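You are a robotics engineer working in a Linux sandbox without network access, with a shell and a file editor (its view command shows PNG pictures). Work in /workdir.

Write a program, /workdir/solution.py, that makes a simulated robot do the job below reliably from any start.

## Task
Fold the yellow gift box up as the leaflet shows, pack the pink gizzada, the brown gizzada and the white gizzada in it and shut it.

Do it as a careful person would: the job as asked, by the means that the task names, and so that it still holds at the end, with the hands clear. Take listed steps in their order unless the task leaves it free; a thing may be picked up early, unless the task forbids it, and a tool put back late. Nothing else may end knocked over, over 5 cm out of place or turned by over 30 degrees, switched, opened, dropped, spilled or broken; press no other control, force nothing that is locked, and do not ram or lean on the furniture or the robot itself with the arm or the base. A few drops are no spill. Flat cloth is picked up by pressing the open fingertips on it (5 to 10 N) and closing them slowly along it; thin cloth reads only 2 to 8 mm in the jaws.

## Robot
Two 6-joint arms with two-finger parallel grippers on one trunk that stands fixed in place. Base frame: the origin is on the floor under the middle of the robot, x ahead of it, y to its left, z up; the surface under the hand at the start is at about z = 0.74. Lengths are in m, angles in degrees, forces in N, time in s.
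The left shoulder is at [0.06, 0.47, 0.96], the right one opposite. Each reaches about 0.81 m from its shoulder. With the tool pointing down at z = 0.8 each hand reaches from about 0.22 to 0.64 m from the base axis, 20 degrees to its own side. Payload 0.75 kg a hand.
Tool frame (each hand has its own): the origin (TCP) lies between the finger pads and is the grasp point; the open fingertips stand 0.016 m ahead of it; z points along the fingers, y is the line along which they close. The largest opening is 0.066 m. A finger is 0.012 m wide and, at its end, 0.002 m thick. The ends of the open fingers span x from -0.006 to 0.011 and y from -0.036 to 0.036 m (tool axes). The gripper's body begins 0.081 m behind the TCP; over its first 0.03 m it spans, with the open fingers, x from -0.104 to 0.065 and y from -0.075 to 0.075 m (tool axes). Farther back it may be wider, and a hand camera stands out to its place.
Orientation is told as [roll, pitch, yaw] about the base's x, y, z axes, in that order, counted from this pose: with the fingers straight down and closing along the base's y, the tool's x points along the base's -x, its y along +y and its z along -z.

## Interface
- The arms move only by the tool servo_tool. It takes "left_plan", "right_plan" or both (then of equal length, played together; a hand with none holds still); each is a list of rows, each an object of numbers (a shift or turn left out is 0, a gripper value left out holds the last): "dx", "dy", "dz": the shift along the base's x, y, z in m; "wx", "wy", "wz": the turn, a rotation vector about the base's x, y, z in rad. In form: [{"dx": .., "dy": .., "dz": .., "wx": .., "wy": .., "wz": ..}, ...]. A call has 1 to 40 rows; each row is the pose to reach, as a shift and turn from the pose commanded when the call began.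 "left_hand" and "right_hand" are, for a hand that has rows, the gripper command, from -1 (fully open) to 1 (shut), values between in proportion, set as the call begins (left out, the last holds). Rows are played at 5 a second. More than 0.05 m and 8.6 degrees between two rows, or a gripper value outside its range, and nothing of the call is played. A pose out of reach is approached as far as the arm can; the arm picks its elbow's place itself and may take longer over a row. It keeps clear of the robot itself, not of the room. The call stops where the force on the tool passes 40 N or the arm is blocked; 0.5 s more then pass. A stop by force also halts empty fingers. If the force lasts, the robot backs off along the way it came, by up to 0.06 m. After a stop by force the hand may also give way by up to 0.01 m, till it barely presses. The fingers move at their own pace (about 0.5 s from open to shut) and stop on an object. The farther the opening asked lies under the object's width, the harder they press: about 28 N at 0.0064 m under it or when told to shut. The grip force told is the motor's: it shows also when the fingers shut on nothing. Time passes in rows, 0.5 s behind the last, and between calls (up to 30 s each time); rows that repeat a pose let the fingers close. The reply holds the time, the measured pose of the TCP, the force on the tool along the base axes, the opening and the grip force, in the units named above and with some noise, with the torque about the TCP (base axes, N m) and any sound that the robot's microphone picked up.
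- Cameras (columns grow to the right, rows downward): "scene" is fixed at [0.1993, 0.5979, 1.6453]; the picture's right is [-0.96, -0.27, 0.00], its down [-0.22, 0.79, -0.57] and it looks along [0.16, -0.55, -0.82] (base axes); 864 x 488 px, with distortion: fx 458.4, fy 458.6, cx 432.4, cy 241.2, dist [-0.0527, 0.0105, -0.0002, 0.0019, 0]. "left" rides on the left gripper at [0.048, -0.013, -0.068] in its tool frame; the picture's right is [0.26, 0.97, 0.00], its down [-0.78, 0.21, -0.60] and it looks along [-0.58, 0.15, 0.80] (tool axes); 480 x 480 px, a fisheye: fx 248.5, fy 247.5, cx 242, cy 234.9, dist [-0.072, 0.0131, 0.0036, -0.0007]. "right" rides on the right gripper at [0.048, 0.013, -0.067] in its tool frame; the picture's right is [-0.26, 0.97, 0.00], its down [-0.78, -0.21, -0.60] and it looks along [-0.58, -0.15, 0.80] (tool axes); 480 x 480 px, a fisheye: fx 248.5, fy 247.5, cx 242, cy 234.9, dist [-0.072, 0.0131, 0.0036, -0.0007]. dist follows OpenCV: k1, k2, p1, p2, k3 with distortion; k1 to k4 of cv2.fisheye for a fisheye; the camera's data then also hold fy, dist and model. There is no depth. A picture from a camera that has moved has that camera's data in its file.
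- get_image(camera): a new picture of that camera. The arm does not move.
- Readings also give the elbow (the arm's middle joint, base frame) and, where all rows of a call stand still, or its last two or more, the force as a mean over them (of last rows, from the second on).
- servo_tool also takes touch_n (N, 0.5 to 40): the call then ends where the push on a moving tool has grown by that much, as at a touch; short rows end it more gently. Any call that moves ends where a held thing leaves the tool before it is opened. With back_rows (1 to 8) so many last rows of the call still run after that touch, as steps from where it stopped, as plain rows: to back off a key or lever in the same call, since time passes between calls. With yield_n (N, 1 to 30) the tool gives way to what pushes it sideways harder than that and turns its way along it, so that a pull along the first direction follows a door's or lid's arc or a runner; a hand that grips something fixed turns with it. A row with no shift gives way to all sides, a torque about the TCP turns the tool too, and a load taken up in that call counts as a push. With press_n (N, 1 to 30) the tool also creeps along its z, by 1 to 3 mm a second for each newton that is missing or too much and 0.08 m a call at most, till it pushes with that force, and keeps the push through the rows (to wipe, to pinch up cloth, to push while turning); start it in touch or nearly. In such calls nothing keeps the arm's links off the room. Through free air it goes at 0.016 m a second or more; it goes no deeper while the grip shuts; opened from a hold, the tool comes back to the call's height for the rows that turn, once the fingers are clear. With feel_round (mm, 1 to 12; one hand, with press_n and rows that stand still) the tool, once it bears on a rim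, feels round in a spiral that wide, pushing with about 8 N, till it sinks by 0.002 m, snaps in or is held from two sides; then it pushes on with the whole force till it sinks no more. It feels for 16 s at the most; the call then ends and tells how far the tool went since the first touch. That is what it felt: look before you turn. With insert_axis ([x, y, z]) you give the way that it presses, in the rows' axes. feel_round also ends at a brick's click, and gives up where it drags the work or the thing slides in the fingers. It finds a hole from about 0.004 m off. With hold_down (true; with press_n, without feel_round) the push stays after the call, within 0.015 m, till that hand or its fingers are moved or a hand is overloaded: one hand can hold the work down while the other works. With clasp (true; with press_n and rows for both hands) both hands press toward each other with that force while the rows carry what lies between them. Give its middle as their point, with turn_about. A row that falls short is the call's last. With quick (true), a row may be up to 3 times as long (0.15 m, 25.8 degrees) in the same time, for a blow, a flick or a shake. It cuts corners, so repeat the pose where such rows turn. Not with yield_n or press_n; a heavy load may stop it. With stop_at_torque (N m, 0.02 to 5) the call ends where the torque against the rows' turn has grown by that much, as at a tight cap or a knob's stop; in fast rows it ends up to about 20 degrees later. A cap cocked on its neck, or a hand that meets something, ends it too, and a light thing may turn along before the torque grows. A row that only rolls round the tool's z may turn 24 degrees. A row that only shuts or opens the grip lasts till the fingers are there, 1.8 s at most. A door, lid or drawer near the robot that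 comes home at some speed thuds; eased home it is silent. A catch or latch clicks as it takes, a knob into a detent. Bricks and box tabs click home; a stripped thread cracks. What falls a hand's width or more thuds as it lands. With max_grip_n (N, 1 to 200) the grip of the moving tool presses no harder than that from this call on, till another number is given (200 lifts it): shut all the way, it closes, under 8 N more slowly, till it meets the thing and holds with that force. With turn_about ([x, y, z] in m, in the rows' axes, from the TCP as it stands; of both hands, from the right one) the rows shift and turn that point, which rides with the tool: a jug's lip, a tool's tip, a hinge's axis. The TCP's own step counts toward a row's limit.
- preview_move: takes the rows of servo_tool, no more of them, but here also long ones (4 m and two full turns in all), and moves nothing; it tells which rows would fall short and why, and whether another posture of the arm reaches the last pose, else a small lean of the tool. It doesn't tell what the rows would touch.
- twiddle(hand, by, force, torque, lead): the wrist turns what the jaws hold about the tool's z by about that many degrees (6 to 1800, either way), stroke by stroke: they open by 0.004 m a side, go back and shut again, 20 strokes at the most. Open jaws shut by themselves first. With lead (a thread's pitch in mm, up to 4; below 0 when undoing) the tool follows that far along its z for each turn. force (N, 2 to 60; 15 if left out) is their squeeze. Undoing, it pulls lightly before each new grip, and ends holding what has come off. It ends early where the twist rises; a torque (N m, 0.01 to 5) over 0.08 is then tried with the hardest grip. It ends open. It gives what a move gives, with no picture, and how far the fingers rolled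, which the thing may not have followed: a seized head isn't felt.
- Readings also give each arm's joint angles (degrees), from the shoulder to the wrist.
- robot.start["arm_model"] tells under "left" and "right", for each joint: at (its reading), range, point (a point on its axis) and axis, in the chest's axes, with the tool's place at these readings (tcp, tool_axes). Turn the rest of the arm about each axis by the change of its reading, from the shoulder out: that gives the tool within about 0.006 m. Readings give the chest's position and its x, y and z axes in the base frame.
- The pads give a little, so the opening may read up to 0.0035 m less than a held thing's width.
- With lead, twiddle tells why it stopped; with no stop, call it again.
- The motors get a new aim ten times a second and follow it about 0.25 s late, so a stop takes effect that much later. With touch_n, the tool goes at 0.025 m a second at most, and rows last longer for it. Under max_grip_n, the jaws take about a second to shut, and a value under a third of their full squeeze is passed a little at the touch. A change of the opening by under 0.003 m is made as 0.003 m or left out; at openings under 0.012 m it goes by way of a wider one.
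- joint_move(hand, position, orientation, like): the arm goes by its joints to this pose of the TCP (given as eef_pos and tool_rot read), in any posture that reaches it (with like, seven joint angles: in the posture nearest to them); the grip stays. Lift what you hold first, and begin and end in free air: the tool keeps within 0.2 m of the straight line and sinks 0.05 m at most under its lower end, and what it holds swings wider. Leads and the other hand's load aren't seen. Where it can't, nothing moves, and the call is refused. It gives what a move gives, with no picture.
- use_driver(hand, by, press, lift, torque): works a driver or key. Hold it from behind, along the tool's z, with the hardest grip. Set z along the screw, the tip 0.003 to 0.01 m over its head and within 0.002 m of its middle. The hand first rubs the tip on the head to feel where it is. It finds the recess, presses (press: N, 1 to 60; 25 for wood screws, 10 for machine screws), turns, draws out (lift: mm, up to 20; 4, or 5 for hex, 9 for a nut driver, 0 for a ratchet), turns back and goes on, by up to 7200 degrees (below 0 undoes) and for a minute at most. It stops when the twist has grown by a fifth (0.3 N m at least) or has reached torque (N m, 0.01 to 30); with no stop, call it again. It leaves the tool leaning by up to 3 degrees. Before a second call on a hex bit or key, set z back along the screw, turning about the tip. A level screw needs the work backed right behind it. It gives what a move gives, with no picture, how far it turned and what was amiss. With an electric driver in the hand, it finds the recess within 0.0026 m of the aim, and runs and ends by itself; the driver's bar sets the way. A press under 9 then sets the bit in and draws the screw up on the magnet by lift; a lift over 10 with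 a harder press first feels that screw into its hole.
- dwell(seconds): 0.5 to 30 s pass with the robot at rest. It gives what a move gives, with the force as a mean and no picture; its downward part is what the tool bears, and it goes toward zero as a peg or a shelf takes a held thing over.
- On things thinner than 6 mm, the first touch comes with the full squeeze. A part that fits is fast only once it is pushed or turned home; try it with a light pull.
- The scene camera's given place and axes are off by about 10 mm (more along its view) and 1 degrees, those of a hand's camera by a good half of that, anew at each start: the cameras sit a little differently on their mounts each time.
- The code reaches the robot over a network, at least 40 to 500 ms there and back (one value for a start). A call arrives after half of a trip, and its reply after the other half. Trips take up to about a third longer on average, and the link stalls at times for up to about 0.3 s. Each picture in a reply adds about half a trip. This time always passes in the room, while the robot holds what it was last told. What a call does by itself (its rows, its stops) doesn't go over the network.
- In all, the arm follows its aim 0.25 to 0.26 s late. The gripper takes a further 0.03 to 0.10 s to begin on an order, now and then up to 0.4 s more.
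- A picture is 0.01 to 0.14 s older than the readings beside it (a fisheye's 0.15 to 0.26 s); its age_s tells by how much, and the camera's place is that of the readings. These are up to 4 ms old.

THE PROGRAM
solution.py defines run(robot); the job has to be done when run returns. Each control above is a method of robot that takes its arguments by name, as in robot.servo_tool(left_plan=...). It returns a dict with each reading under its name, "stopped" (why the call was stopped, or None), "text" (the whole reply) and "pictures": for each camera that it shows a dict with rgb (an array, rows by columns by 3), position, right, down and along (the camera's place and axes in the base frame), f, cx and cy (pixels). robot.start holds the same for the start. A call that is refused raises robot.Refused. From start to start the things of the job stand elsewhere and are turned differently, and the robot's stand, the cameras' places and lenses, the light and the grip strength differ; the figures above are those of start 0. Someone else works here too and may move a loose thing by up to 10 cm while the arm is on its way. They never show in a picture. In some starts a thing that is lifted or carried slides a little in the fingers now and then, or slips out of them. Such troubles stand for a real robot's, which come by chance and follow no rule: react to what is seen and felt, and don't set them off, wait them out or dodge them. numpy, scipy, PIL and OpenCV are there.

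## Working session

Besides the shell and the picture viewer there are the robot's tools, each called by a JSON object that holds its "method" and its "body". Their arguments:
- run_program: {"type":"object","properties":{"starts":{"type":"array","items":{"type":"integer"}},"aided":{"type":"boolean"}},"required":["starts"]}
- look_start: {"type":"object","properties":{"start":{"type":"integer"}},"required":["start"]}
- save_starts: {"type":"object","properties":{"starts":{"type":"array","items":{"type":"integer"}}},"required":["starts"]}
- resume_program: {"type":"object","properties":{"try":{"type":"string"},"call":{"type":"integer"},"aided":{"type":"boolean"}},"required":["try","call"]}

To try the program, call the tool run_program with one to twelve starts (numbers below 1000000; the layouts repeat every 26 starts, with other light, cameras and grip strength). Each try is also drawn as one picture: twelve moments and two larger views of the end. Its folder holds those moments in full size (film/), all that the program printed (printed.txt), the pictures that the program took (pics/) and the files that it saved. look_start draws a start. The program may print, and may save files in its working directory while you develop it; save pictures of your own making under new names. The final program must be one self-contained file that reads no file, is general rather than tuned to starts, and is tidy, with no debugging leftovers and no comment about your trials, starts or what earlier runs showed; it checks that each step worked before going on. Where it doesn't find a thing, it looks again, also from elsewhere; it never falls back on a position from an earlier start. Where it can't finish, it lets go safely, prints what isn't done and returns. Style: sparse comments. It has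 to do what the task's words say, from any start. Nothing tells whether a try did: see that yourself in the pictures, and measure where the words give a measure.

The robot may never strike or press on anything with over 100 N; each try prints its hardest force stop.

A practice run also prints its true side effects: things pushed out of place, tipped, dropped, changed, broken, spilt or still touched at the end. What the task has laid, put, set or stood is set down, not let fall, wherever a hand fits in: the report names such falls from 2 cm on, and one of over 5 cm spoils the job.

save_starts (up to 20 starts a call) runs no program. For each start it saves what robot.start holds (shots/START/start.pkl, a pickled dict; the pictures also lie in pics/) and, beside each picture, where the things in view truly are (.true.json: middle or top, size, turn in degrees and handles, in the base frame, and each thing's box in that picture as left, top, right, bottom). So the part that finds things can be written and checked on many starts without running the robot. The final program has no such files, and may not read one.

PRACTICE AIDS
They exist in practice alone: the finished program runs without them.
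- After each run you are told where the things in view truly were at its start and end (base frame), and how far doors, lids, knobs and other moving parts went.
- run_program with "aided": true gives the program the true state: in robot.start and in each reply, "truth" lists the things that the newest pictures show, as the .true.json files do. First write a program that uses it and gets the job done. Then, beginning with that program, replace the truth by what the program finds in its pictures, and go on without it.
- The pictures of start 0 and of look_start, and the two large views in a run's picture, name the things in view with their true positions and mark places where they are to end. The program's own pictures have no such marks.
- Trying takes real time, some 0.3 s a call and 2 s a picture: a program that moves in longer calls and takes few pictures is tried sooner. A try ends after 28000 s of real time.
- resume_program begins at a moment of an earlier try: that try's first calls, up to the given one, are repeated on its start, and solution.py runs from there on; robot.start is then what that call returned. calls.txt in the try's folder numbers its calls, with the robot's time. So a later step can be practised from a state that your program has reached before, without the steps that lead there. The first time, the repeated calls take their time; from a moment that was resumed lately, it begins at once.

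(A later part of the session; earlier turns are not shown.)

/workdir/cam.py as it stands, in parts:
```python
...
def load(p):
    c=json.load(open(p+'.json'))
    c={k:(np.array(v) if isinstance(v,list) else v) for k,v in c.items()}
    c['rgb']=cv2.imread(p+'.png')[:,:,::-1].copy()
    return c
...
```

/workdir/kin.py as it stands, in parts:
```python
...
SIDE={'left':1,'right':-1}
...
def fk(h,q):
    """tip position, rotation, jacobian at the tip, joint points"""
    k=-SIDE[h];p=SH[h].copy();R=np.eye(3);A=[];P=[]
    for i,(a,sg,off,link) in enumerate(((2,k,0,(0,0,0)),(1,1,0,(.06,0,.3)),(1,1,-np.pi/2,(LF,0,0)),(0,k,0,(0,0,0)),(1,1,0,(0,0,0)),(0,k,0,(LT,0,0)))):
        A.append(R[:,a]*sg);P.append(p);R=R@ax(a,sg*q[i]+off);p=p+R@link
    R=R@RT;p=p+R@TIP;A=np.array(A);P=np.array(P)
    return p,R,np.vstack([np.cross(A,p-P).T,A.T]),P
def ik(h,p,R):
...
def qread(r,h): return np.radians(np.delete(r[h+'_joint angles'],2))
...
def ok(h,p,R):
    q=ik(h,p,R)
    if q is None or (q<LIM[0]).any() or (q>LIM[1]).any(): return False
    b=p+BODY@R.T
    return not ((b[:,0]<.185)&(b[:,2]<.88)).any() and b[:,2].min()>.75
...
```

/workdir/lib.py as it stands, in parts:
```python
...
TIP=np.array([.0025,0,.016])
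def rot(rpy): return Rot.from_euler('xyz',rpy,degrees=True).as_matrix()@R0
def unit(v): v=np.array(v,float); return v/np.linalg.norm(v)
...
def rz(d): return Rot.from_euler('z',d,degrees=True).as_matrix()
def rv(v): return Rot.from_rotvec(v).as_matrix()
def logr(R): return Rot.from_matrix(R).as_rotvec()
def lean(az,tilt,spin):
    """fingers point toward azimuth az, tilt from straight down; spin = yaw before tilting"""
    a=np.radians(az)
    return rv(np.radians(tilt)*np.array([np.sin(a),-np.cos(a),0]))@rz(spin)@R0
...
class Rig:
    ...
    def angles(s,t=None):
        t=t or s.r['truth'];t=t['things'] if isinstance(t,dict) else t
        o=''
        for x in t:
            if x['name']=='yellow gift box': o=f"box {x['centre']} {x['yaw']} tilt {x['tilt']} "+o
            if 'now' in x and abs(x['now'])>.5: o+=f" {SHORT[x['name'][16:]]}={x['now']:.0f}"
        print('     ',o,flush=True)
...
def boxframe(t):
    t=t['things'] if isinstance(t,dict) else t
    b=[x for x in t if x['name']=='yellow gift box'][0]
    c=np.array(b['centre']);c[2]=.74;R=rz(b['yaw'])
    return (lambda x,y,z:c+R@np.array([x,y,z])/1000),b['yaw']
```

```bash
cd /workdir && cat an3.py; cat runs/009_start22/printed.txt | cut -c1-300 | head -60; cat runs/008_start22/printed.txt | cut -c1-300 | head -60
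```

```text
from vis import *
import sys
np.set_printoptions(precision=2)
L=pickle.load(open(sys.argv[1],'rb'))
MASS=[(1,.8,(.02,0,.2)),(2,.32,(.1,0,0)),(3,.41,(.05,0,0)),(4,.12,(.04,0,0)),(5,.75,(.1,0,.01))]
def grav(h,q):
    p,R,J,P=fk(h,q);f=unit(P[3]-P[2])
    cm=[(1,.8,P[1]+.65*(P[2]-P[1])),(2,.32,P[2]+.1*f),(3,.41,P[2]+.25*f),(4,.12,P[3]+.04*R[:,2]),(5,.75,P[3]+.11*R[:,2]-.012*R[:,0])]
    return np.array([sum(np.cross(c-P[j],[0,0,-9.81*m])@J[3:,j] for k,m,c in cm if k>=j) for j in range(6)])
for h in H:
    S=[]
    for l in L:
        if l['cam']!=h or not l['f'] or l['f']['n']<120: continue
        Rr=rot(l['r'][h+'_tool_rot']);pr=np.array(l['r'][h+'_eef_pos'])+Rr@TIP
        c=l['pic'];A=lambda c:np.column_stack([c['right'],c['down'],c['along']])
        S.append(dict(q=ik(h,pr,Rr),mp=Rr.T@(c['position']-pr),mR=Rr.T@A(c),p=l['f']['cam']['position'],R=A(l['f']['cam']),pr=pr,Rr=Rr,U=np.linalg.cholesky(l['f']['H']).T))
    for k,s in enumerate(S):
        s['g']=grav(h,s['q']);s['d']=np.sign(s['q']-S[k-1]['q'])
    mp=np.mean([s['mp'] for s in S],0);mR=Rot.from_matrix([s['mR'] for s in S]).mean().as_matrix()
    print(h,len(S),'mount',mp*1000,np.std([s['mp'] for s in S],0)*1000)
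    def res(x,use,out=False):
        x=x*use;E=[];T=[]
        for s in S:
            q=s['q']+x[:6]+x[12:18]*s['g']*.1+x[18:24]*np.tanh(s['g']/.05)+x[24:30]*s['d']+x[36:42]*(s['q']-np.array([.9,.6,1.1,0,1.2,.5]))
            p,R,_,_=fk(h,q);Rb=rv(x[33:36]);p=Rb@(p-SH[h])+SH[h]+x[30:33];R=Rb@R
            E.append(np.r_[p+R@(mp+x[6:9])-s['p'],logr(R@rv(x[9:12])@mR@s['R'].T)]);T.append(p-s['pr'])
        E=np.array(E)
        if out: return E,np.array(T)
        return np.r_[(E/[.001,.001,.001,.005,.005,.005]).ravel(),x/np.r_[[.05]*6,[.006]*3,[.012]*3,[.2]*6,[.02]*12,[.01]*3,[.0001]*3,[.02]*6]]
    for name,idx in (('off+base',[0,1,5]),):
        use=np.zeros((7,6));use[list(idx)]=1;use=use.ravel()
        x=least_squares(res,np.zeros(42),args=(use,),loss='soft_l1').x*use
        E,T=res(x,use,True)
        print(name,'rms',E[:,:3].std(0)*1000,np.degrees(E[:,3:].std(0)),'tip',T.mean(0)*1000,T.std(0)*1000)
        if 1:
            print('   off',np.degrees(x[:6]),'cam',x[6:9]*1000,np.degrees(x[9:12]),'sag',np.degrees(x[12:18]*.1),'\n   gs',np.degrees(x[18:24]),'dir',np.degrees(x[24:30]),'base',x[30:33]*1000,np.degrees(x[33:36]),'gain',x[36:42]*100)
2  t=5.2 | l p[-67.8  30.6   3.6] e[2.2 0.6 0.6] F[-5.  -0.9  8.4] | r p[95.3 24.9  2.7] e[ 5.3 -5.1 -0.3] F[ 4.4 -5.8 15.8]
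3  t=7.6 | l p[-67.3  68.1   3.1] e[ 2.7 -6.9  0.1] F[-9.2 -9.9 14.3] | r p[91.2 71.8  2.4] e[ 1.2 -3.2 -0.6] F[  8.5 -12.   14.9]
      box [0.378, -0.033, 0.741] -84.0 tilt 0 
4  t=9.4 | l p[-70.   75.7  19. ] e[ 0.   0.7 -1. ] F[ 7.9  5.1 -5.5] | r p[92.7 76.5 31. ] e[2.7 1.5 1. ] F[-0.8  1.5 -4.9]
      box [0.38, -0.032, 0.742] -84.0 tilt 0 
[ 60.  -74.7   6.9]
5 above t=13.7 | l p[-88.7  20.   14.5] e[-3.7 -5.  -5.5] F[ 8.8  5.4 -5.6] | r p[ 72.4 -77.2  31.3] e[ 2.4 -2.5 -0.6] F[-5.5  4.4 -4.5]
6  t=15.5 | l p[-89.7  20.7   3.4] e[-4.7 -4.3  0.4] F[-8.  -5.7 14.9] | r p[ 74.7 -79.2   6. ] e[ 4.7 -4.5 -0.8] F[ 2.7 -1.6 13.2]
7  t=16.8 | l p[-88.8  21.    3. ] e[-3.8 -4.  -0. ] F[-5.4 -3.1 25. ] | r p[ 74.6 -79.2   6. ] e[ 4.6 -4.5 -0.8] F[ 1.9 -1.6 13.1]
      box [0.381, -0.034, 0.741] -84.0 tilt 0 
8 edge t=18.0 | r p[ 73.6 -79.2   5.3] e[  3.6 -11.9  -2.1] F[ 15.2 -14.6  13.2]
      box [0.381, -0.034, 0.741] -84.0 tilt 0 
10 push t=19.2 | r p[ 72.4 -75.9   5.3] e[ 2.4 -8.6 -2.1] F[  7.3 -11.2   8.2]
      box [0.381, -0.034, 0.741] -84.0 tilt 0 
11 6 t=20.2 | r p[ 73.3 -58.7  16.1] e[3.3 8.3 4.2] F[-1.7  1.5 -4.2]
      box [0.382, -0.034, 0.741] -84.0 tilt 0  F=1
12 12 t=21.2 | r p[ 73.3 -58.4  20.8] e[3.3 7.8 3.9] F[ 0.4 -1.4 -4.9]
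      box [0.382, -0.034, 0.741] -84.0 tilt 0  F=1
13 20 t=22.4 | r p[ 73.6 -57.4  27.2] e[3.6 7.1 3.9] F[ 0.3 -0.5 -6. ]
      box [0.382, -0.034, 0.741] -84.0 tilt 0  F=1
14 30 t=23.6 | r p[ 72.9 -53.2  34.7] e[2.9 7.7 3.8] F[ 0.7 -1.1 -5.5]
      box [0.382, -0.034, 0.741] -84.0 tilt 0  F=1
15 45 t=25.1 | r p[ 73.4 -45.6  44.2] e[3.4 7.6 3.4] F[-0.1 -0.6 -5.3]
      box [0.382, -0.034, 0.741] -84.0 tilt 0  F=1
16 60 t=26.5 | r p[ 73.1 -35.6  53. ] e[3.1 7.8 4.6] F[ 2.3 -2.3 -3.4]
      box [0.382, -0.034, 0.741] -84.0 tilt 0  F=1
      box [0.382, -0.034, 0.741] -84.0 tilt 0  F=1



                                                                                                                                                                                                                                                                                                            
[188.1  25.    8.5]
1 above t=3.8 | l p[-71.   13.7  14.8] e[-1.  -1.3 -5.2] F[-7.2 -3.4  3.3] | r p[187.8  20.4  18.6] e[ 3.7 -4.6 -5. ] F[-1.7  1.3  2.9]
4 settled t=7.0 | l p[-72.   14.5  15.3] e[-2.  -0.5 -4.7] F[-6.3 -5.1  2.7] | r p[180.4  26.3  29.3] e[-3.8  1.3  5.7] F[ 0.   0.  -4.5]
5  t=8.5 | l p[-69.7  15.6   4. ] e[0.3 0.6 1. ] F[-7.5 -4.8 10.1] | r p[181.1  26.4   9.3] e[-3.   1.4  0.7] F[ 1.8 -1.3  3.2]
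6  t=9.7 | l p[-69.2  15.4   3.6] e[0.8 0.4 0.6] F[-1.7 -1.4 18.3] | r p[181.1  26.3   9.1] e[-3.   1.3  0.6] F[ 1.1 -1.4  3. ]
      box [0.337, -0.036, 0.741] -88.0 tilt 0 
7 edge t=10.9 | r p[178.4  25.2   8.5] e[ 0.3  0.3 -0.6] F[ 6.  -7.3  4.4]
      box [0.337, -0.036, 0.741] -88.0 tilt 0 
10 push t=12.3 | r p[178.1  25.5   8.5] e[-0.   0.5 -0.6] F[ 8.5 -5.2  4.3]
      box [0.337, -0.036, 0.741] -88.0 tilt 0 
11 3 t=13.3 | r p[177.3  27.5  17.5] e[0.3 2.5 3.7] F[ 5.9  1.5 -5.3]
      box [0.338, -0.036, 0.741] -87.0 tilt 0  ri=2 rt=2 ro=3
12 6 t=14.3 | r p[176.6  27.9  22.7] e[0.  2.9 3.7] F[ 6.5  0.3 -5.3]
      box [0.338, -0.036, 0.741] -87.0 tilt 0  ri=4 rt=5 ro=4
13 10 t=15.5 | r p[175.   28.1  29. ] e[-0.6  3.1  3.1] F[ 6.9 -2.  -4.9]
      box [0.338, -0.036, 0.741] -87.0 tilt 0  ri=6 rt=7 ro=6
14 20 t=17.1 | r p[168.5  29.1  37.5] e[11.5  4.1 -0.1] F[11.1 -3.6 -1.3]
      box [0.338, -0.036, 0.741] -87.0 tilt 0  ri=19 rt=18
      box [0.338, -0.036, 0.741] -87.0 tilt 0  ri=19 rt=18
16  t=18.9 | l p[-72.6  17.5   3.5] e[-2.6  2.5  0.5] F[-4.5 -2.2 23.3] | r p[122.   35.9  56. ] e[-1.1 10.9  8.9] F[ 3.4 -0.7 10.2]
      box [0.342, -0.032, 0.741] -86.0 tilt 0  ri=96 rt=2
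17  t=20.7 | l p[-72.6  17.4   3.6] e[-2.6  2.4  0.6] F[-3.5 -1.6 21.5] | r p[159.   23.3  32.4] e[-2.  -1.7  2.4] F[-4.6  5.8 -4.3]
      box [0.342, -0.032, 0.741] -86.0 tilt 0  ri=46 rt=4
      box [0.342, -0.032, 0.741] -86.0 tilt 0  ri=46 rt=4



                                                                                                                                                                                                                                                                                                            
```

```bash
cd /workdir && cat > solution.py <<'EOF'
import sys; sys.path.insert(0,'/workdir')
from kin import *
def run(robot):
  try: main(robot)
  finally: print('\n'*3+' '*3000)
def main(robot):
    rng=np.random.default_rng(int(robot.start['left_eef_pos'][0]*1e4));cmd={};log=[]
    for h in H:
        k=SIDE[h];R=rot([-k*15,0,-k*40]);p=np.array([.33,.2*k,.95])
        r=robot.joint_move(hand=h,position=p.tolist(),orientation=[-k*15,0,-k*40]);print(r['text'][:900] if h=='right' else '')
        cmd[h]=(p+R@TIP,R)
    def rec(r,tag):
        log.append({h:(ik(h,*cmd[h]),ik(h,np.array(r[h+'_eef_pos'])+rot(r[h+'_tool_rot'])@TIP,rot(r[h+'_tool_rot'])),np.array(r[h+'_force']),np.array(r[h+'_ft_torque']),tag) for h in H})
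    rec(r,0)
    for it in range(48):
        kw={};tg={}
        for h in H:
            k=SIDE[h]
            while True:
                if it%3==0: p=rng.uniform([.25,.14,.84],[.55,.35,.95])*[1,k,1];R=lean(-k*rng.uniform(0,130),rng.uniform(0,50),-k*rng.uniform(-30,120))
                else: p,R=fk(h,ik(h,*cmd[h])+np.radians(rng.choice([-1,1],6)*rng.uniform(1.6,2.5,6)))[:2]
                if all(ok(h,cmd[h][0]+(p-cmd[h][0])*t,rv(logr(R@cmd[h][1].T)*t)@cmd[h][1]) for t in (.25,.5,.75,1)) and p[2]>.81 and p[1]*k>.12: break
            tg[h]=(p,R)
        n=int(max(2,*[max(np.linalg.norm(tg[h][0]-cmd[h][0])/.025,np.degrees(np.linalg.norm(logr(tg[h][1]@cmd[h][1].T)))/7) for h in H]))+1
        for h in H:
            p0,Ra=cmd[h];p1,Rb=tg[h];w=logr(Rb@Ra.T);rows=[]
            for t in list(np.arange(1,n+1)/n)+[1]:
                R=rv(w*t)@Ra;rows.append(dict(zip(('dx','dy','dz','wx','wy','wz'),map(float,np.r_[(p1-p0)*t-R@TIP+Ra@TIP,w*t]))))
            kw[h+'_plan']=rows
        r=robot.servo_tool(**kw);cmd=tg;rec(r,it%3)
        extra=[l for l in r['text'].split('\n') if not l.startswith(('t:','left_','right_','chest','left joints','right joints','stop'))]
        if extra or r['stopped']: print(it,r['stopped'],extra)
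    pickle.dump(log,open('ids.pkl','wb'))
EOF
```

```text
(no output)
```

{"method": "run_program", "body": {"starts": [22,9,4]}}

```text
start 22: the program ran to its end; ended at 98 s after 50 calls; force stops 0; side effects: none; picture: runs/011_start22/film.png
truly, at the start (base frame, m): yellow gift box middle [0.337, -0.035, 0.741], turned -88.0 degrees; pink gizzada middle [0.285, 0.345, 0.749], turned -114.0 degrees; yellow gift box inside top [0.341, -0.035, 0.743], turned -88.0 degrees; brown gizzada middle [0.434, 0.212, 0.749], turned -131.0 degrees; white gizzada middle [0.42, -0.29, 0.749], turned 139.0 degrees; yellow gift box right outer wall middle [0.341, -0.167, 0.741], turned to -0.0 degrees (shut 90.0, open 0.0); yellow gift box right front ear middle [0.267, -0.165, 0.741], turned to -0.0 degrees (shut 90.0, open 0.0); yellow gift box right wall top middle [0.342, -0.195, 0.741], turned to 0.0 degrees (shut 90.0, open 0.0); yellow gift box left inner wall middle [0.33, 0.151, 0.741], turned to 0.0 degrees (shut 90.0, open 0.0); yellow gift box right inner wall middle [0.343, -0.221, 0.741], turned to 0.0 degrees (shut 90.0, open 0.0); yellow gift box left wall top middle [0.331, 0.125, 0.741], turned to 0.0 degrees (shut 90.0, open 0.0); yellow gift box right back ear middle [0.415, -0.159, 0.741], turned to 0.0 degrees (shut 90.0, open 0.0); yellow gift box front wall middle [0.261, -0.038, 0.741], turned to 0.0 degrees (shut 90.0, open 0.0); yellow gift box left back ear middle [0.406, 0.095, 0.741], turned to 0.0 degrees (shut 90.0, open 0.0); yellow gift box left outer wall middle [0.332, 0.098, 0.741], turned to -0.0 degrees (shut 90.0, open 0.0); yellow gift box back wall middle [0.412, -0.032, 0.741], turned to -0.0 degrees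 (shut 90.0, open 0.0)
truly, at the end (base frame, m): yellow gift box middle [0.337, -0.035, 0.741], turned -88.0 degrees; pink gizzada middle [0.285, 0.345, 0.749], turned -114.0 degrees; yellow gift box inside top [0.341, -0.035, 0.743], turned -88.0 degrees; brown gizzada middle [0.434, 0.212, 0.749], turned -131.0 degrees; white gizzada middle [0.42, -0.29, 0.749], turned 139.0 degrees; yellow gift box right wall top middle [0.342, -0.195, 0.741], turned to 0.0 degrees (shut 90.0, open 0.0); yellow gift box right inner wall middle [0.343, -0.221, 0.741], turned to 0.0 degrees (shut 90.0, open 0.0); yellow gift box right outer wall middle [0.341, -0.167, 0.741], turned to -0.0 degrees (shut 90.0, open 0.0); yellow gift box right back ear middle [0.415, -0.159, 0.741], turned to 0.0 degrees (shut 90.0, open 0.0); yellow gift box right front ear middle [0.267, -0.165, 0.741], turned to -0.0 degrees (shut 90.0, open 0.0); yellow gift box right lid wing middle [0.491, -0.143, 0.741], turned to 0.0 degrees (shut 90.0, open 0.0); yellow gift box left inner wall middle [0.33, 0.151, 0.741], turned to 0.0 degrees (shut 90.0, open 0.0); yellow gift box back wall middle [0.412, -0.032, 0.741], turned to -0.0 degrees (shut 90.0, open 0.0); yellow gift box left wall top middle [0.331, 0.125, 0.741], turned to 0.0 degrees (shut 90.0, open 0.0); yellow gift box front wall middle [0.261, -0.038, 0.741], turned to 0.0 degrees (shut 90.0, open 0.0); yellow gift box lid middle [0.486, -0.029, 0.741], turned to -0.0 degrees (shut 90.0, open 0.0)
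truly, parts that move: yellow gift box right outer wall turns from 90 (shut) to 0 (open) degrees: -0 at the start, -0 to -0 on the way, -0 at the end; yellow gift box right front ear turns from 90 (shut) to 0 (open) degrees: -0 at the start, -0 to -0 on the way, -0 at the end; yellow gift box right wall top turns from 90 (shut) to 0 (open) degrees: 0 at the start, 0 to 0 on the way, 0 at the end; yellow gift box left inner wall turns from 90 (shut) to 0 (open) degrees: 0 at the start, 0 to 0 on the way, 0 at the end; yellow gift box right inner wall turns from 90 (shut) to 0 (open) degrees: 0 at the start, 0 to 0 on the way, 0 at the end; yellow gift box left wall top turns from 90 (shut) to 0 (open) degrees: 0 at the start, 0 to 0 on the way, 0 at the end; yellow gift box right back ear turns from 90 (shut) to 0 (open) degrees: 0 at the start, 0 to 0 on the way, 0 at the end; yellow gift box front wall turns from 90 (shut) to 0 (open) degrees: 0 at the start, 0 to 0 on the way, 0 at the end

start 9: the program ran to its end; ended at 98 s after 50 calls; force stops 0; side effects: none; picture: runs/011_start9/film.png
truly, at the start (base frame, m): yellow gift box middle [0.39, 0.009, 0.741], turned -93.0 degrees; pink gizzada middle [0.375, 0.29, 0.749], turned -70.0 degrees; yellow gift box inside top [0.394, 0.009, 0.743], turned -93.0 degrees; brown gizzada middle [0.549, 0.278, 0.749], turned -145.0 degrees; white gizzada middle [0.43, -0.284, 0.749], turned -139.0 degrees; yellow gift box right front ear middle [0.309, -0.114, 0.741], turned to -0.0 degrees (shut 90.0, open 0.0); yellow gift box right outer wall middle [0.383, -0.123, 0.741], turned to -0.0 degrees (shut 90.0, open 0.0); yellow gift box right wall top middle [0.382, -0.151, 0.741], turned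 to 0.0 degrees (shut 90.0, open 0.0); yellow gift box right inner wall middle [0.38, -0.177, 0.741], turned to 0.0 degrees (shut 90.0, open 0.0); yellow gift box right back ear middle [0.457, -0.122, 0.741], turned to 0.0 degrees (shut 90.0, open 0.0); yellow gift box front wall middle [0.315, 0.013, 0.741], turned to 0.0 degrees (shut 90.0, open 0.0); yellow gift box left inner wall middle [0.4, 0.195, 0.741], turned to 0.0 degrees (shut 90.0, open 0.0); yellow gift box left wall top middle [0.399, 0.169, 0.741], turned to 0.0 degrees (shut 90.0, open 0.0); yellow gift box left front ear middle [0.323, 0.14, 0.741], turned to -0.0 degrees (shut 90.0, open 0.0); yellow gift box left outer wall middle [0.397, 0.141, 0.741], turned to -0.0 degrees (shut 90.0, open 0.0); yellow gift box back wall middle [0.466, 0.005, 0.741], turned to -0.0 degrees (shut 90.0, open 0.0)
truly, at the end (base frame, m): yellow gift box middle [0.39, 0.009, 0.741], turned -93.0 degrees; pink gizzada middle [0.375, 0.29, 0.749], turned -70.0 degrees; yellow gift box inside top [0.394, 0.009, 0.743], turned -93.0 degrees; brown gizzada middle [0.549, 0.278, 0.749], turned -145.0 degrees; white gizzada middle [0.43, -0.284, 0.749], turned -139.0 degrees; yellow gift box left inner wall middle [0.4, 0.195, 0.741], turned to 0.0 degrees (shut 90.0, open 0.0); yellow gift box left front ear middle [0.323, 0.14, 0.741], turned to -0.0 degrees (shut 90.0, open 0.0); yellow gift box left wall top middle [0.399, 0.169, 0.741], turned to 0.0 degrees (shut 90.0, open 0.0); yellow gift box left outer wall middle [0.397, 0.141, 0.741], turned to -0.0 degrees (shut 90.0, open 0.0); yellow gift box left back ear middle [0.471, 0.132, 0.741], turned to 0.0 degrees (shut 90.0, open 0.0); yellow gift box front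 wall middle [0.315, 0.013, 0.741], turned to 0.0 degrees (shut 90.0, open 0.0); yellow gift box left lid wing middle [0.547, 0.115, 0.741], turned to 0.0 degrees (shut 90.0, open 0.0); yellow gift box right inner wall middle [0.38, -0.177, 0.741], turned to 0.0 degrees (shut 90.0, open 0.0); yellow gift box back wall middle [0.466, 0.005, 0.741], turned to -0.0 degrees (shut 90.0, open 0.0); yellow gift box right wall top middle [0.382, -0.151, 0.741], turned to 0.0 degrees (shut 90.0, open 0.0); yellow gift box right outer wall middle [0.383, -0.123, 0.741], turned to -0.0 degrees (shut 90.0, open 0.0)
truly, parts that move: yellow gift box right front ear turns from 90 (shut) to 0 (open) degrees: -0 at the start, -0 to -0 on the way, -0 at the end; yellow gift box right outer wall turns from 90 (shut) to 0 (open) degrees: -0 at the start, -0 to -0 on the way, -0 at the end; yellow gift box right wall top turns from 90 (shut) to 0 (open) degrees: 0 at the start, 0 to 0 on the way, 0 at the end; yellow gift box right inner wall turns from 90 (shut) to 0 (open) degrees: 0 at the start, 0 to 0 on the way, 0 at the end; yellow gift box right back ear turns from 90 (shut) to 0 (open) degrees: 0 at the start, 0 to 0 on the way, 0 at the end; yellow gift box front wall turns from 90 (shut) to 0 (open) degrees: 0 at the start, 0 to 0 on the way, 0 at the end; yellow gift box left inner wall turns from 90 (shut) to 0 (open) degrees: 0 at the start, 0 to 0 on the way, 0 at the end; yellow gift box left wall top turns from 90 (shut) to 0 (open) degrees: 0 at the start, 0 to 0 on the way, 0 at the end

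start 4: the program ran to its end; ended at 110 s after 50 calls; force stops 0; side effects: none; picture: runs/011_start4/film.png
truly, at the start (base frame, m): yellow gift box middle [0.358, -0.022, 0.741], turned -119.0 degrees; pink gizzada middle [0.406, 0.279, 0.749], turned 165.0 degrees; yellow gift box inside top [0.362, -0.024, 0.743], turned -119.0 degrees; brown gizzada middle [0.523, 0.225, 0.749], turned -115.0 degrees; white gizzada middle [0.294, -0.312, 0.749], turned 106.0 degrees; yellow gift box right outer wall middle [0.294, -0.138, 0.741], turned to -0.0 degrees (shut 90.0, open 0.0); yellow gift box left front ear middle [0.356, 0.125, 0.741], turned to -0.0 degrees (shut 90.0, open 0.0); yellow gift box right back ear middle [0.361, -0.169, 0.741], turned to 0.0 degrees (shut 90.0, open 0.0); yellow gift box right wall top middle [0.28, -0.162, 0.741], turned to 0.0 degrees (shut 90.0, open 0.0); yellow gift box right inner wall middle [0.268, -0.185, 0.741], turned to 0.0 degrees (shut 90.0, open 0.0); yellow gift box right front ear middle [0.232, -0.097, 0.741], turned to -0.0 degrees (shut 90.0, open 0.0); yellow gift box left outer wall middle [0.423, 0.093, 0.741], turned to -0.0 degrees (shut 90.0, open 0.0); yellow gift box back wall middle [0.424, -0.059, 0.741], turned to -0.0 degrees (shut 90.0, open 0.0); yellow gift box left wall top middle [0.436, 0.117, 0.741], turned to 0.0 degrees (shut 90.0, open 0.0); yellow gift box front wall middle [0.293, 0.014, 0.741], turned to 0.0 degrees (shut 90.0, open 0.0); yellow gift box right lid wing middle [0.434, -0.195, 0.741], turned to 0.0 degrees (shut 90.0, open 0.0)
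truly, at the end (base frame, m): yellow gift box middle [0.358, -0.022, 0.741], turned -119.0 degrees; pink gizzada middle [0.406, 0.279, 0.749], turned 165.0 degrees; yellow gift box inside top [0.362, -0.024, 0.743], turned -119.0 degrees; brown gizzada middle [0.523, 0.225, 0.749], turned -115.0 degrees; white gizzada middle [0.294, -0.312, 0.749], turned 106.0 degrees; yellow gift box left inner wall middle [0.449, 0.14, 0.741], turned to 0.0 degrees (shut 90.0, open 0.0); yellow gift box left wall top middle [0.436, 0.117, 0.741], turned to 0.0 degrees (shut 90.0, open 0.0); yellow gift box left outer wall middle [0.423, 0.093, 0.741], turned to -0.0 degrees (shut 90.0, open 0.0); yellow gift box right lid wing middle [0.434, -0.195, 0.741], turned to 0.0 degrees (shut 90.0, open 0.0); yellow gift box left front ear middle [0.356, 0.125, 0.741], turned to -0.0 degrees (shut 90.0, open 0.0); yellow gift box left back ear middle [0.485, 0.053, 0.741], turned to 0.0 degrees (shut 90.0, open 0.0); yellow gift box right back ear middle [0.361, -0.169, 0.741], turned to 0.0 degrees (shut 90.0, open 0.0); yellow gift box right inner wall middle [0.268, -0.185, 0.741], turned to 0.0 degrees (shut 90.0, open 0.0); yellow gift box front wall middle [0.293, 0.014, 0.741], turned to 0.0 degrees (shut 90.0, open 0.0); yellow gift box right wall top middle [0.28, -0.162, 0.741], turned to 0.0 degrees (shut 90.0, open 0.0); yellow gift box left lid wing middle [0.545, 0.004, 0.741], turned to 0.0 degrees (shut 90.0, open 0.0)
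truly, parts that move: yellow gift box right outer wall turns from 90 (shut) to 0 (open) degrees: -0 at the start, -0 to -0 on the way, -0 at the end; yellow gift box left front ear turns from 90 (shut) to 0 (open) degrees: -0 at the start, -0 to -0 on the way, -0 at the end; yellow gift box right back ear turns from 90 (shut) to 0 (open) degrees: 0 at the start, 0 to 0 on the way, 0 at the end; yellow gift box right wall top turns from 90 (shut) to 0 (open) degrees: 0 at the start, 0 to 0 on the way, 0 at the end; yellow gift box right inner wall turns from 90 (shut) to 0 (open) degrees: 0 at the start, 0 to 0 on the way, 0 at the end; yellow gift box right front ear turns from 90 (shut) to 0 (open) degrees: -0 at the start, -0 to -0 on the way, -0 at the end; yellow gift box left outer wall turns from 90 (shut) to 0 (open) degrees: -0 at the start, -0 to -0 on the way, -0 at the end; yellow gift box back wall turns from 90 (shut) to 0 (open) degrees: -0 at the start, -0 to -0 on the way, -0 at the end
```

```bash
cd /workdir; ls runs; head -c 1500 runs/011_start22/printed.txt
```

```text
003_start9
004_start9
005_start9
006_start22
006_start9
007_start22
008_start22
009_start22
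010_start22
011_start22
011_start4
011_start9

t: 3.0
left_eef_pos: [0.3273, 0.2, 0.9392]
left_tool_rot: [-14.7, 1.9, -39.9]
left_force: [6.1, -5.7, -1.8]
left_ft_torque: [0.13, 0.04, 0.01]
left_width: 0.0661
left_finger_force: 0.1
left_joint angles: [37.7, 9.4, 0.0, 103.0, 15.5, 70.8, -7.6]
left_elbow: [0.145, 0.404, 1.246]
right_eef_pos: [0.3289, -0.1995, 0.9406]
right_tool_rot: [14.7, 1.8, 39.9]
right_force: [6.7, 6.2, 0.7]
right_ft_torque: [-0.14, 0.04, -0.01]
right_width: 0.0661
right_finger_force: 0.0
right_joint angles: [37.6, 9.5, 0.0, 102.6, 15.5, 71.0, -7.7]
right_elbow: [0.146, -0.4039, 1.2461]
chest position: [0.0, 0.0, 0.96]
chest axes: [[1.0, 0.0, 0.0], [0.0, 1.0, 0.0], [0.0, 0.0, 1.0]]



                                                                                                                                                                                                                                                                                                                                                                                                                                                                                                                                                                                                                                                                                                                                                                                                                                                                 
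```

```bash
cd /workdir && cat > an6.py <<'EOF'
from kin import *
np.set_printoptions(precision=2)
MASS=None
def grav(h,q):
    p,R,J,P=fk(h,q);f=unit(P[3]-P[2])
    cm=[(1,.8,P[1]+.65*(P[2]-P[1])),(2,.32,P[2]+.1*f),(3,.41,P[2]+.25*f),(4,.12,P[3]+.04*R[:,2]),(5,.75,P[3]+.11*R[:,2]-.012*R[:,0])]
    return np.array([sum(np.cross(c-P[j],[0,0,-9.81*m])@J[3:,j] for k,m,c in cm if k>=j) for j in range(6)])
if __name__=='__main__':
  for s in (22,9,4):
    L=pickle.load(open(f'runs/011_start{s}/ids.pkl','rb'))
    for h in H:
        C=np.array([l[h][0] for l in L]);Q=np.array([l[h][1] for l in L]);tag=np.array([l[h][4] for l in L])[1:]
        E=np.degrees(Q-C)[1:];S=np.sign(np.diff(C,axis=0));G=np.array([grav(h,q) for q in Q])[1:];m=tag>0
        print(s,h)
        for j in range(6):
            A=np.c_[np.ones(len(E)),G[:,j],-S[:,j],-S[:,j]*abs(G[:,j])][m]
            if j==0: A=A[:,[0,2]]
            x=np.linalg.lstsq(A,E[m,j],rcond=None)[0]
            A2=np.c_[np.ones(len(E)),-S[:,j]][m];x2=np.linalg.lstsq(A2,E[m,j],rcond=None)[0]
            print('  ',j,x,'rms',(A@x-E[m,j]).std().round(3),'simple',x2,(A2@x2-E[m,j]).std().round(3),'G',G[:,j].mean().round(2),G[:,j].std().round(2))
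EOF
python3 an6.py
```

```text
22 left
   0 [-0.05  0.33] rms 0.141 simple [-0.05  0.33] 0.141 G 0.0 0.0
   1 [-0.06  0.17  0.2   0.07] rms 0.116 simple [0.85 0.57] 0.308 G 5.39 1.72
   2 [ 0.59 -0.01  0.71 -0.09] rms 0.166 simple [0.52 0.41] 0.169 G 3.46 0.37
   3 [-0.02  0.07  0.17  0.31] rms 0.245 simple [-0.04  0.22] 0.249 G -0.13 0.15
   4 [-0.09  0.56 -0.02  0.49] rms 0.135 simple [0.01 0.09] 0.204 G 0.15 0.23
   5 [-0.04 -5.48  0.08 10.24] rms 0.283 simple [-0.03  0.22] 0.315 G 0.01 0.02
22 right
   0 [0.   0.24] rms 0.123 simple [0.   0.24] 0.123 G 0.0 0.0
   1 [-0.02  0.15  0.1   0.07] rms 0.108 simple [0.76 0.45] 0.283 G 5.54 1.57
   2 [-0.51  0.3   0.08  0.1 ] rms 0.134 simple [0.55 0.46] 0.165 G 3.5 0.32
   3 [-0.06  0.48  0.1   0.01] rms 0.176 simple [-0.15  0.12] 0.202 G -0.18 0.21
   4 [ 0.01 -0.16  0.05  0.52] rms 0.128 simple [0.   0.13] 0.144 G 0.09 0.17
   5 [ 0.02 -3.75  0.27 -1.07] rms 0.197 simple [-0.02  0.22] 0.222 G 0.01 0.03
9 left
   0 [-0.04  0.19] rms 0.139 simple [-0.04  0.19] 0.139 G 0.0 0.0
   1 [-0.11  0.17  0.03  0.09] rms 0.145 simple [0.9 0.5] 0.373 G 6.05 1.77
   2 [ 0.99 -0.14  0.58 -0.02] rms 0.208 simple [0.51 0.52] 0.212 G 3.52 0.32
   3 [0.02 0.7  0.08 0.27] rms 0.16 simple [-0.11  0.13] 0.216 G -0.18 0.21
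   4 [ 0.    0.63  0.14 -0.31] rms 0.176 simple [0.06 0.16] 0.209 G 0.09 0.22
   5 [-0.02  1.46  0.14  2.74] rms 0.268 simple [0.  0.2] 0.276 G 0.01 0.03
9 right
   0 [-0.03  0.27] rms 0.16 simple [-0.03  0.27] 0.16 G 0.0 0.0
   1 [-0.35  0.21  0.26  0.06] rms 0.167 simple [0.91 0.57] 0.454 G 6.18 1.8
   2 [ 0.8  -0.1   0.7  -0.06] rms 0.232 simple [0.46 0.47] 0.233 G 3.51 0.27
   3 [-0.03  0.42  0.19 -0.25] rms 0.146 simple [-0.1   0.15] 0.174 G -0.16 0.17
   4 [ 0.1   0.59 -0.07  1.29] rms 0.169 simple [0.09 0.08] 0.218 G 0.03 0.15
   5 [-0.07  3.85  0.31  0.07] rms 0.253 simple [-0.03  0.32] 0.264 G 0.01 0.02
4 left
   0 [-0.01  0.31] rms 0.11 simple [-0.01  0.31] 0.11 G 0.0 0.0
   1 [-0.02  0.15  0.22  0.06] rms 0.071 simple [0.91 0.58] 0.257 G 6.03 1.55
   2 [ 0.42  0.04  0.96 -0.16] rms 0.129 simple [0.52 0.42] 0.139 G 3.47 0.33
   3 [-0.07  0.5   0.18  0.03] rms 0.207 simple [-0.13  0.18] 0.232 G -0.11 0.21
   4 [ 0.04  0.22  0.17 -0.08] rms 0.165 simple [0.07 0.16] 0.171 G 0.1 0.21
   5 [ 0.04 -1.8   0.38 -1.89] rms 0.267 simple [0.03 0.33] 0.275 G 0.01 0.03
4 right
   0 [-0.02  0.25] rms 0.097 simple [-0.02  0.25] 0.097 G 0.0 0.0
   1 [0.18 0.12 0.21 0.06] rms 0.085 simple [0.93 0.63] 0.223 G 5.9 1.56
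   2 [0.25 0.07 0.11 0.07] rms 0.142 simple [0.51 0.36] 0.146 G 3.53 0.32
   3 [-0.04  0.23  0.18 -0.14] rms 0.262 simple [-0.05  0.17] 0.266 G -0.06 0.19
   4 [ 0.03  0.39  0.25 -0.41] rms 0.158 simple [0.07 0.2 ] 0.176 G 0.14 0.19
   5 [-0.    5.46  0.2   2.66] rms 0.307 simple [0.   0.21] 0.323 G 0.0 0.02
```

```bash
cd /workdir && cat > rig.py <<'EOF'
from kin import *
KP=np.array([80,230,200,40,70,20.])
SAG=np.radians([0,.155,.15,.4,.4,0]);DEAD=np.radians([.27,.17,.44,.18,.17,.25]);DEADG=np.radians([0,.068,0,0,0,0])
def grav(R,J,P):
    f=unit(P[3]-P[2])
    cm=[(1,.8,P[1]+.65*(P[2]-P[1])),(2,.32,P[2]+.1*f),(3,.41,P[2]+.25*f),(4,.12,P[3]+.04*R[:,2]),(5,.75,P[3]+.11*R[:,2]-.012*R[:,0])]
    return np.array([np.cross(sum(m*(c-P[j]) for k,m,c in cm if k>=j),[0,0,-9.81])@J[3:,j] for j in range(6)])
class Arm:
    def __init__(a,h,r):
        a.h=h;a.off=np.zeros(6);a.base=np.zeros(3);a.s=np.zeros(6);a.push=np.zeros(3)
        a.update(r);a.cmd=fk(h,a.q)[:2];a.goal=a.q.copy()
    def update(a,r):
        R=rot(r[a.h+'_tool_rot']);q=ik(a.h,np.array(r[a.h+'_eef_pos'])+R@TIP,R);a.q=q if q is not None else qread(r,a.h)
        a.F=np.array(r.get(a.h+'_mean force',r[a.h+'_force']));a.width=r[a.h+'_width']
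    def pose(a,q=None):
        p,R,_,_=fk(a.h,(a.q if q is None else q)+a.off);return p+a.base,R
    def solve(a,p,R):
        q=ik(a.h,p-a.base,R)
        if q is None: raise ValueError(f'{a.h} out of reach {p}')
        return q-a.off
    def aim(a,q):
        a.s=np.clip(a.s+(q-a.goal)/np.radians(.1),-1,1);a.goal=q
        _,R,J,P=fk(a.h,q);G=grav(R,J,P)
        return fk(a.h,q+a.s*(DEAD+DEADG*abs(G))-SAG*G+J[:3].T@a.push/KP)[:2]
class Rig2(Rig):
    def __init__(s,robot,state=None):
        s.robot=robot;s.r=robot.start;s.log=[];s.n=0;s.arm={h:Arm(h,s.r) for h in H};s.hist={}
        if state:
            s.n=state[1];s.arm=pickle.load(open(f'/workdir/runs/{state[0]}/hist.pkl','rb'))[s.n];s.arm=pickle.loads(s.arm);return
        for h in H:
            p=np.array(s.r[h+'_eef_pos'])+[0,0,.01];o=list(s.r[h+'_tool_rot'])
            s.r=robot.joint_move(hand=h,position=p.tolist(),orientation=o);s.n+=1;s.arm[h].cmd=(p+rot(o)@TIP,rot(o))
        for a in s.arm.values(): a.update(s.r);a.goal=a.q.copy()
    def send(s,aims,**kw):
        for h,rows in aims.items():
            p0,Ra=s.arm[h].cmd
            kw[h+'_plan']=[dict(zip(('dx','dy','dz','wx','wy','wz'),map(float,np.r_[p-R@TIP-p0+Ra@TIP,logr(R@Ra.T)]))) for p,R in rows]
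            s.arm[h].cmd=rows[-1]
        s.r=s.robot.servo_tool(**kw);s.n+=1
        for a in s.arm.values(): a.update(s.r)
        extra=[l for l in s.r['text'].split('\n') if not l.startswith(('t:','left_','right_','chest','left joints','right joints','stop'))]
        if extra or s.r['stopped']: print('  !!',s.r['stopped'],extra)
        good=not(s.r['stopped'] or 'out of reach' in s.r['text'])
        if not good:
            for h in aims:
                a=s.arm[h];a.cmd=fk(h,a.q)[:2];a.goal=a.q.copy();a.s*=0
        s.hist[s.n]=pickle.dumps(s.arm)
        return good
    def go(s,v=.1,w=30,hold=1,**kw):
        paths={h:kw.pop(h) for h in H if h in kw}
        paths={h:[s.arm[h].pose(s.arm[h].goal)]+[(np.array(p,float),R) for p,R in (x if isinstance(x,list) else [x])] for h,x in paths.items()}
        m=max(len(x) for x in paths.values())
        for x in paths.values(): x+= [x[-1]]*(m-len(x))
        rows={h:[] for h in paths}
        for k in range(1,m):
            n=max(max(np.linalg.norm(x[k][0]-x[k-1][0])/v*5,np.degrees(np.linalg.norm(logr(x[k][1]@x[k-1][1].T)))/w*5) for x in paths.values())
            n=max(1,int(np.ceil(n)))
            for h,x in paths.items():
                ww=logr(x[k][1]@x[k-1][1].T);a=s.arm[h]
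                rows[h]+=[a.aim(a.solve(x[k-1][0]+(x[k][0]-x[k-1][0])*j/n,rv(ww*j/n)@x[k-1][1])) for j in range(1,n+1)]
        for h in rows: rows[h]+=[rows[h][-1]]*hold
        N=len(next(iter(rows.values())))
        for i in range(0,N,40):
            if not s.send({h:rows[h][i:i+40] for h in rows},**kw): return False
        return True
    def show(s,tag='',hs=H):
        o=f'{s.n} {tag}'
        for h in hs:
            a=s.arm[h];p=a.pose()[0]
            o+=f' | {h[0]} p{s.inv(p)} e{s.inv(p)-s.inv(a.pose(a.goal)[0])} F{(s.Rb.T@a.F).round().astype(int)}'
        print(o,end=' ');s.angles()
    def setbox(s,t=None):
        B,yaw=boxframe(t or s.r['truth']);s.Rb=rz(yaw);s.bc=B(0,0,0);return B,yaw
    def inv(s,p): return s.Rb.T@(p-s.bc)*1000
    def pic(s,c):
        r=s.robot.get_image(camera=c);s.n+=1;s.hist[s.n]=pickle.dumps(s.arm)
        s.log.append(dict(cam=c,r=s.r,pic=r['pictures'][c],truth=r.get('truth'),n=s.n))
        s.truth=r.get('truth');return r['pictures'][c]
    def dwell(s,t):
        s.r=s.robot.dwell(seconds=t);s.n+=1;s.hist[s.n]=pickle.dumps(s.arm)
    def save(s): pickle.dump(s.log,open('log.pkl','wb'));pickle.dump(s.hist,open('hist.pkl','wb'))
def cal22(g):
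    g.arm['left'].off=np.radians([.42,.72,-.65,-1.31,3.47,-1.52]);g.arm['left'].base=np.array([11.36,1.67,2.73])/1000
    g.arm['right'].off=np.radians([-1.79,.03,0,5.33,-2.35,.62]);g.arm['right'].base=np.array([-8.16,-4.31,.7])/1000
EOF
cat > solution.py <<'EOF'
import sys; sys.path.insert(0,'/workdir')
from rig import *
def run(robot):
  g=Rig2(robot)
  try: main(robot,g)
  finally: g.save();print('\n'*3+' '*3000)
def main(robot,g):
    cal22(g);L,Rt=g.arm['left'],g.arm['right']
    B,yaw=g.setbox(robot.start['truth'])
    RL=lean(-70,15,0); RR=lean(60,15,0)
    g.go(left=(B(-70,30,20),RL),right=(B(90,30,20),RR),left_hand=1,right_hand=1);g.show()
    g.go(left=(B(-70,30,3),RL),right=(B(90,30,3),RR),v=.03);g.show()
    L.push=np.array([1.5,0,-4.]);Rt.push=L.push.copy()
    g.go(left=(B(-70,75,3),RL),right=(B(90,75,3),RR),v=.03);g.show()
    L.push*=0;Rt.push*=0
    g.go(left=(B(-70,75,20),RL),right=(B(90,75,30),RR),v=.03);g.show()
    B,yaw=g.setbox();RR=lean(yaw+90,12,yaw+180)
    f=lambda x,y,z:(B(x,y,z)-RR[:,1]*.033,RR)
    print(g.inv(f(60,-107,0)[0]))
    g.go(left=(B(-85,25,20),RL),right=f(70,-105,15),right_hand=-1);g.show('above')
    g.go(left=(B(-85,25,3),RL),right=f(70,-105,-1),v=.02);g.show()
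    L.push=np.array([0,0,-12.]);g.go(left=(B(-85,25,3),RL),hold=2);g.show()
    z=g.inv(Rt.pose()[0]+Rt.pose()[1][:,1]*.033)[2];print('table',z)
    g.go(right=f(70,-99.6,z+.5),v=.01);g.show('edge',['right'])
    Rt.push=g.Rb@[0,4,0];g.go(right=f(70,-99.6,z+.5),v=.02);g.show('push',['right'])
    g.pic('right')
    def arc(r,a): return f(70,-51.6-r*np.cos(np.radians(a)),z+r*np.sin(np.radians(a)))
    for r,a in ((48,4),(48,8),(48,12),(48,20),(48,30),(48,45)):
        g.go(right=arc(r,a),v=.02);g.show(a,['right'])
    g.pic('scene');g.angles(g.truth)
    if max(t.get('now',0) for t in g.truth)<3: return
    Rt.push*=0
    g.go(right=[arc(65,35),arc(110,45)],v=.05);g.show()
    def arc(r,a): return (B(70,-51.6-r*np.cos(np.radians(a)),r*np.sin(np.radians(a))),RR)
    g.go(right=[(B(70,-110,70),RR),(B(70,-108,6),RR)],v=.05,right_hand=1);g.show()
    for a1 in (70,85,100,115,130,150):
        g.go(right=[arc(40,a) for a in list(range(20,a1,10))+[a1]],v=.05);g.show(a1,['right'])
        if a1 in(100,150): g.pic('scene');g.pic('left')
        g.go(right=[arc(40,a) for a in range(a1,19,-10)]+[arc(55,12)],v=.05);g.angles()
    g.dwell(20);g.angles()
    for k in range(2):
      g.go(right=[arc(40,a) for a in range(20,151,10)],v=.05);g.angles()
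      g.dwell(15*k+1);g.angles()
      g.go(right=[arc(40,a) for a in range(150,19,-10)],v=.05);g.angles()
    g.dwell(20);g.angles()
    g.pic('scene')
EOF
```

```text
(no output)
```

{"method": "run_program", "body": {"starts": [22], "aided": true}}

```text
start 22: the program ran to its end; ended at 28 s after 19 calls; force stops 0; side effects: gift box is still touched; picture: runs/012_start22/film.png
truly, at the start (base frame, m): yellow gift box middle [0.337, -0.035, 0.741], turned -88.0 degrees; pink gizzada middle [0.285, 0.345, 0.749], turned -114.0 degrees; yellow gift box inside top [0.341, -0.035, 0.743], turned -88.0 degrees; brown gizzada middle [0.434, 0.212, 0.749], turned -131.0 degrees; white gizzada middle [0.42, -0.29, 0.749], turned 139.0 degrees; yellow gift box right outer wall middle [0.341, -0.167, 0.741], turned to -0.0 degrees (shut 90.0, open 0.0); yellow gift box right front ear middle [0.267, -0.165, 0.741], turned to -0.0 degrees (shut 90.0, open 0.0); yellow gift box right wall top middle [0.342, -0.195, 0.741], turned to 0.0 degrees (shut 90.0, open 0.0); yellow gift box left inner wall middle [0.33, 0.151, 0.741], turned to 0.0 degrees (shut 90.0, open 0.0); yellow gift box right inner wall middle [0.343, -0.221, 0.741], turned to 0.0 degrees (shut 90.0, open 0.0); yellow gift box left wall top middle [0.331, 0.125, 0.741], turned to 0.0 degrees (shut 90.0, open 0.0); yellow gift box right back ear middle [0.415, -0.159, 0.741], turned to 0.0 degrees (shut 90.0, open 0.0); yellow gift box front wall middle [0.261, -0.038, 0.741], turned to 0.0 degrees (shut 90.0, open 0.0); yellow gift box left back ear middle [0.406, 0.095, 0.741], turned to 0.0 degrees (shut 90.0, open 0.0); yellow gift box left outer wall middle [0.332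, 0.098, 0.741], turned to -0.0 degrees (shut 90.0, open 0.0); yellow gift box back wall middle [0.412, -0.032, 0.741], turned to -0.0 degrees (shut 90.0, open 0.0)
truly, at the end (base frame, m): yellow gift box middle [0.38, -0.034, 0.741], turned -87.0 degrees; pink gizzada middle [0.285, 0.345, 0.749], turned -114.0 degrees; yellow gift box inside top [0.384, -0.034, 0.743], turned -87.0 degrees; brown gizzada middle [0.434, 0.212, 0.749], turned -131.0 degrees; white gizzada middle [0.42, -0.29, 0.749], turned 139.0 degrees; yellow gift box left outer wall middle [0.373, 0.098, 0.742], turned to 0.0 degrees (shut 90.0, open 0.0); yellow gift box left back ear middle [0.447, 0.097, 0.742], turned to 0.0 degrees (shut 90.0, open 0.0); yellow gift box left wall top middle [0.372, 0.126, 0.742], turned to -0.0 degrees (shut 90.0, open 0.0); yellow gift box right front ear middle [0.312, -0.165, 0.742], turned to 0.0 degrees (shut 90.0, open 0.0); yellow gift box front wall middle [0.305, -0.038, 0.742], turned to 0.0 degrees (shut 90.0, open 0.0); yellow gift box right outer wall middle [0.387, -0.166, 0.742], turned to 0.0 degrees (shut 90.0, open 0.0); yellow gift box left inner wall middle [0.37, 0.152, 0.742], turned to -0.0 degrees (shut 90.0, open 0.0); yellow gift box back wall middle [0.455, -0.03, 0.741], turned to 0.0 degrees (shut 90.0, open 0.0); yellow gift box left front ear middle [0.299, 0.089, 0.742], turned to 0.0 degrees (shut 90.0, open 0.0); yellow gift box right wall top middle [0.388, -0.194, 0.742], turned to -0.0 degrees (shut 90.0, open 0.0); yellow gift box left lid wing middle [0.524, 0.088, 0.742], turned to 0.0 degrees (shut 90.0, open 0.0)
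truly, parts that move: yellow gift box right outer wall turns from 90 (shut) to 0 (open) degrees: -0 at the start, -0 to -0 on the way, 0 at the end; yellow gift box right front ear turns from 90 (shut) to 0 (open) degrees: -0 at the start, -0 to -0 on the way, 0 at the end; yellow gift box right wall top turns from 90 (shut) to 0 (open) degrees: 0 at the start, 0 to 0 on the way, -0 at the end; yellow gift box left inner wall turns from 90 (shut) to 0 (open) degrees: 0 at the start, 0 to 0 on the way, -0 at the end; yellow gift box right inner wall turns from 90 (shut) to 0 (open) degrees: 0 at the start, 0 to 0 on the way, -0 at the end; yellow gift box left wall top turns from 90 (shut) to 0 (open) degrees: 0 at the start, 0 to 0 on the way, -0 at the end; yellow gift box right back ear turns from 90 (shut) to 0 (open) degrees: 0 at the start, 0 to 0 on the way, 0 at the end; yellow gift box front wall turns from 90 (shut) to 0 (open) degrees: 0 at the start, 0 to 0.1 on the way, 0 at the end
```

```bash
cd /workdir && cat > p.sh <<'EOF'
#!/bin/bash
d=$(ls -d runs/${1}* | tail -1); grep -v '^\s*$' $d/printed.txt | cut -c1-${2:-260}
EOF
chmod +x p.sh; ./p.sh 012
```

```text
3  | l p[-69.7  31.1  20.6] e[0.3 1.1 0.6] F[-7 -3  2] | r p[90.8 30.4 20.3] e[0.8 0.4 0.3] F[-2  0  3]       box [0.337, -0.035, 0.741] -88.0 tilt 0 
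4  | l p[-68.6  30.7   4.6] e[1.4 0.7 1.6] F[-5 -4  3] | r p[91.4 29.9  3.1] e[ 1.4 -0.1  0.1] F[-1 -2  2]       box [0.337, -0.035, 0.741] -88.0 tilt 0 
5  | l p[-68.   74.1   3.3] e[ 2.  -0.9  0.3] F[-3 -5  8] | r p[90.7 74.4  2.9] e[ 0.7 -0.6 -0.1] F[ 5 -9  6]       box [0.379, -0.034, 0.741] -87.0 tilt 0 
6  | l p[-68.8  77.7  21.9] e[1.2 2.7 1.9] F[ 5  4 -5] | r p[90.8 74.7 30.5] e[ 0.8 -0.3  0.5] F[ 0 -1 -5]       box [0.379, -0.034, 0.742] -88.0 tilt 0 
[ 60.  -74.7   6.9]
7 above | l p[-83.9  24.8  20.3] e[ 1.1 -0.2  0.3] F[ 9  7 -5] | r p[ 68.8 -73.2  23. ] e[-1.2 -0.4  1.1] F[-7  4 -4]       box [0.379, -0.034, 0.742] -88.0 tilt 0 
8  | l p[-85.3  25.3   4.1] e[-0.3  0.3  1.1] F[ 0 -1  2] | r p[ 69.8 -73.4   6.8] e[-0.2 -0.7  0.9] F[-1  2  3]       box [0.379, -0.034, 0.742] -88.0 tilt 0 
9  | l p[-85.   25.2   3.3] e[0.  0.2 0.3] F[ 2  1 15] | r p[ 70.  -73.7   6.6] e[-0.  -0.9  0.7] F[-1  1  3]       box [0.379, -0.034, 0.741] -88.0 tilt 0 
table -0.3804106893934289
10 edge | r p[ 70.7 -67.8   7.7] e[ 0.7 -0.5  0.7] F[ 7 -4  2]       box [0.379, -0.034, 0.741] -88.0 tilt 0 
11 push | r p[ 72.1 -64.8   7.9] e[2.1 2.6 0.9] F[ 4 -7  2]       box [0.379, -0.034, 0.741] -87.0 tilt 0 
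13 4 | r p[ 75.  -57.2  12.5] e[ 5.  10.1  2.6] F[-1  0 -4]       box [0.38, -0.034, 0.741] -87.0 tilt 0 
14 8 | r p[ 74.5 -56.6  17.1] e[ 4.5 10.3  3.9] F[-1 -1 -6]       box [0.38, -0.034, 0.741] -87.0 tilt 0 
15 12 | r p[ 74.7 -56.5  19.5] e[4.7 9.8 3.1] F[ 1 -1 -5]       box [0.38, -0.034, 0.741] -87.0 tilt 0 
16 20 | r p[ 74.2 -54.7  26.5] e[4.2 9.8 3.6] F[ 1 -1 -6]       box [0.38, -0.034, 0.741] -87.0 tilt 0 
17 30 | r p[ 73.8 -51.4  33.7] e[3.8 9.5 3.2] F[ 1 -2 -5]       box [0.38, -0.034, 0.741] -87.0 tilt 0 
18 45 | r p[ 73.7 -44.6  42.5] e[3.7 8.7 2.1] F[ 1  0 -5]       box [0.38, -0.034, 0.741] -87.0 tilt 0 
      box [0.38, -0.034, 0.741] -87.0 tilt 0 
```

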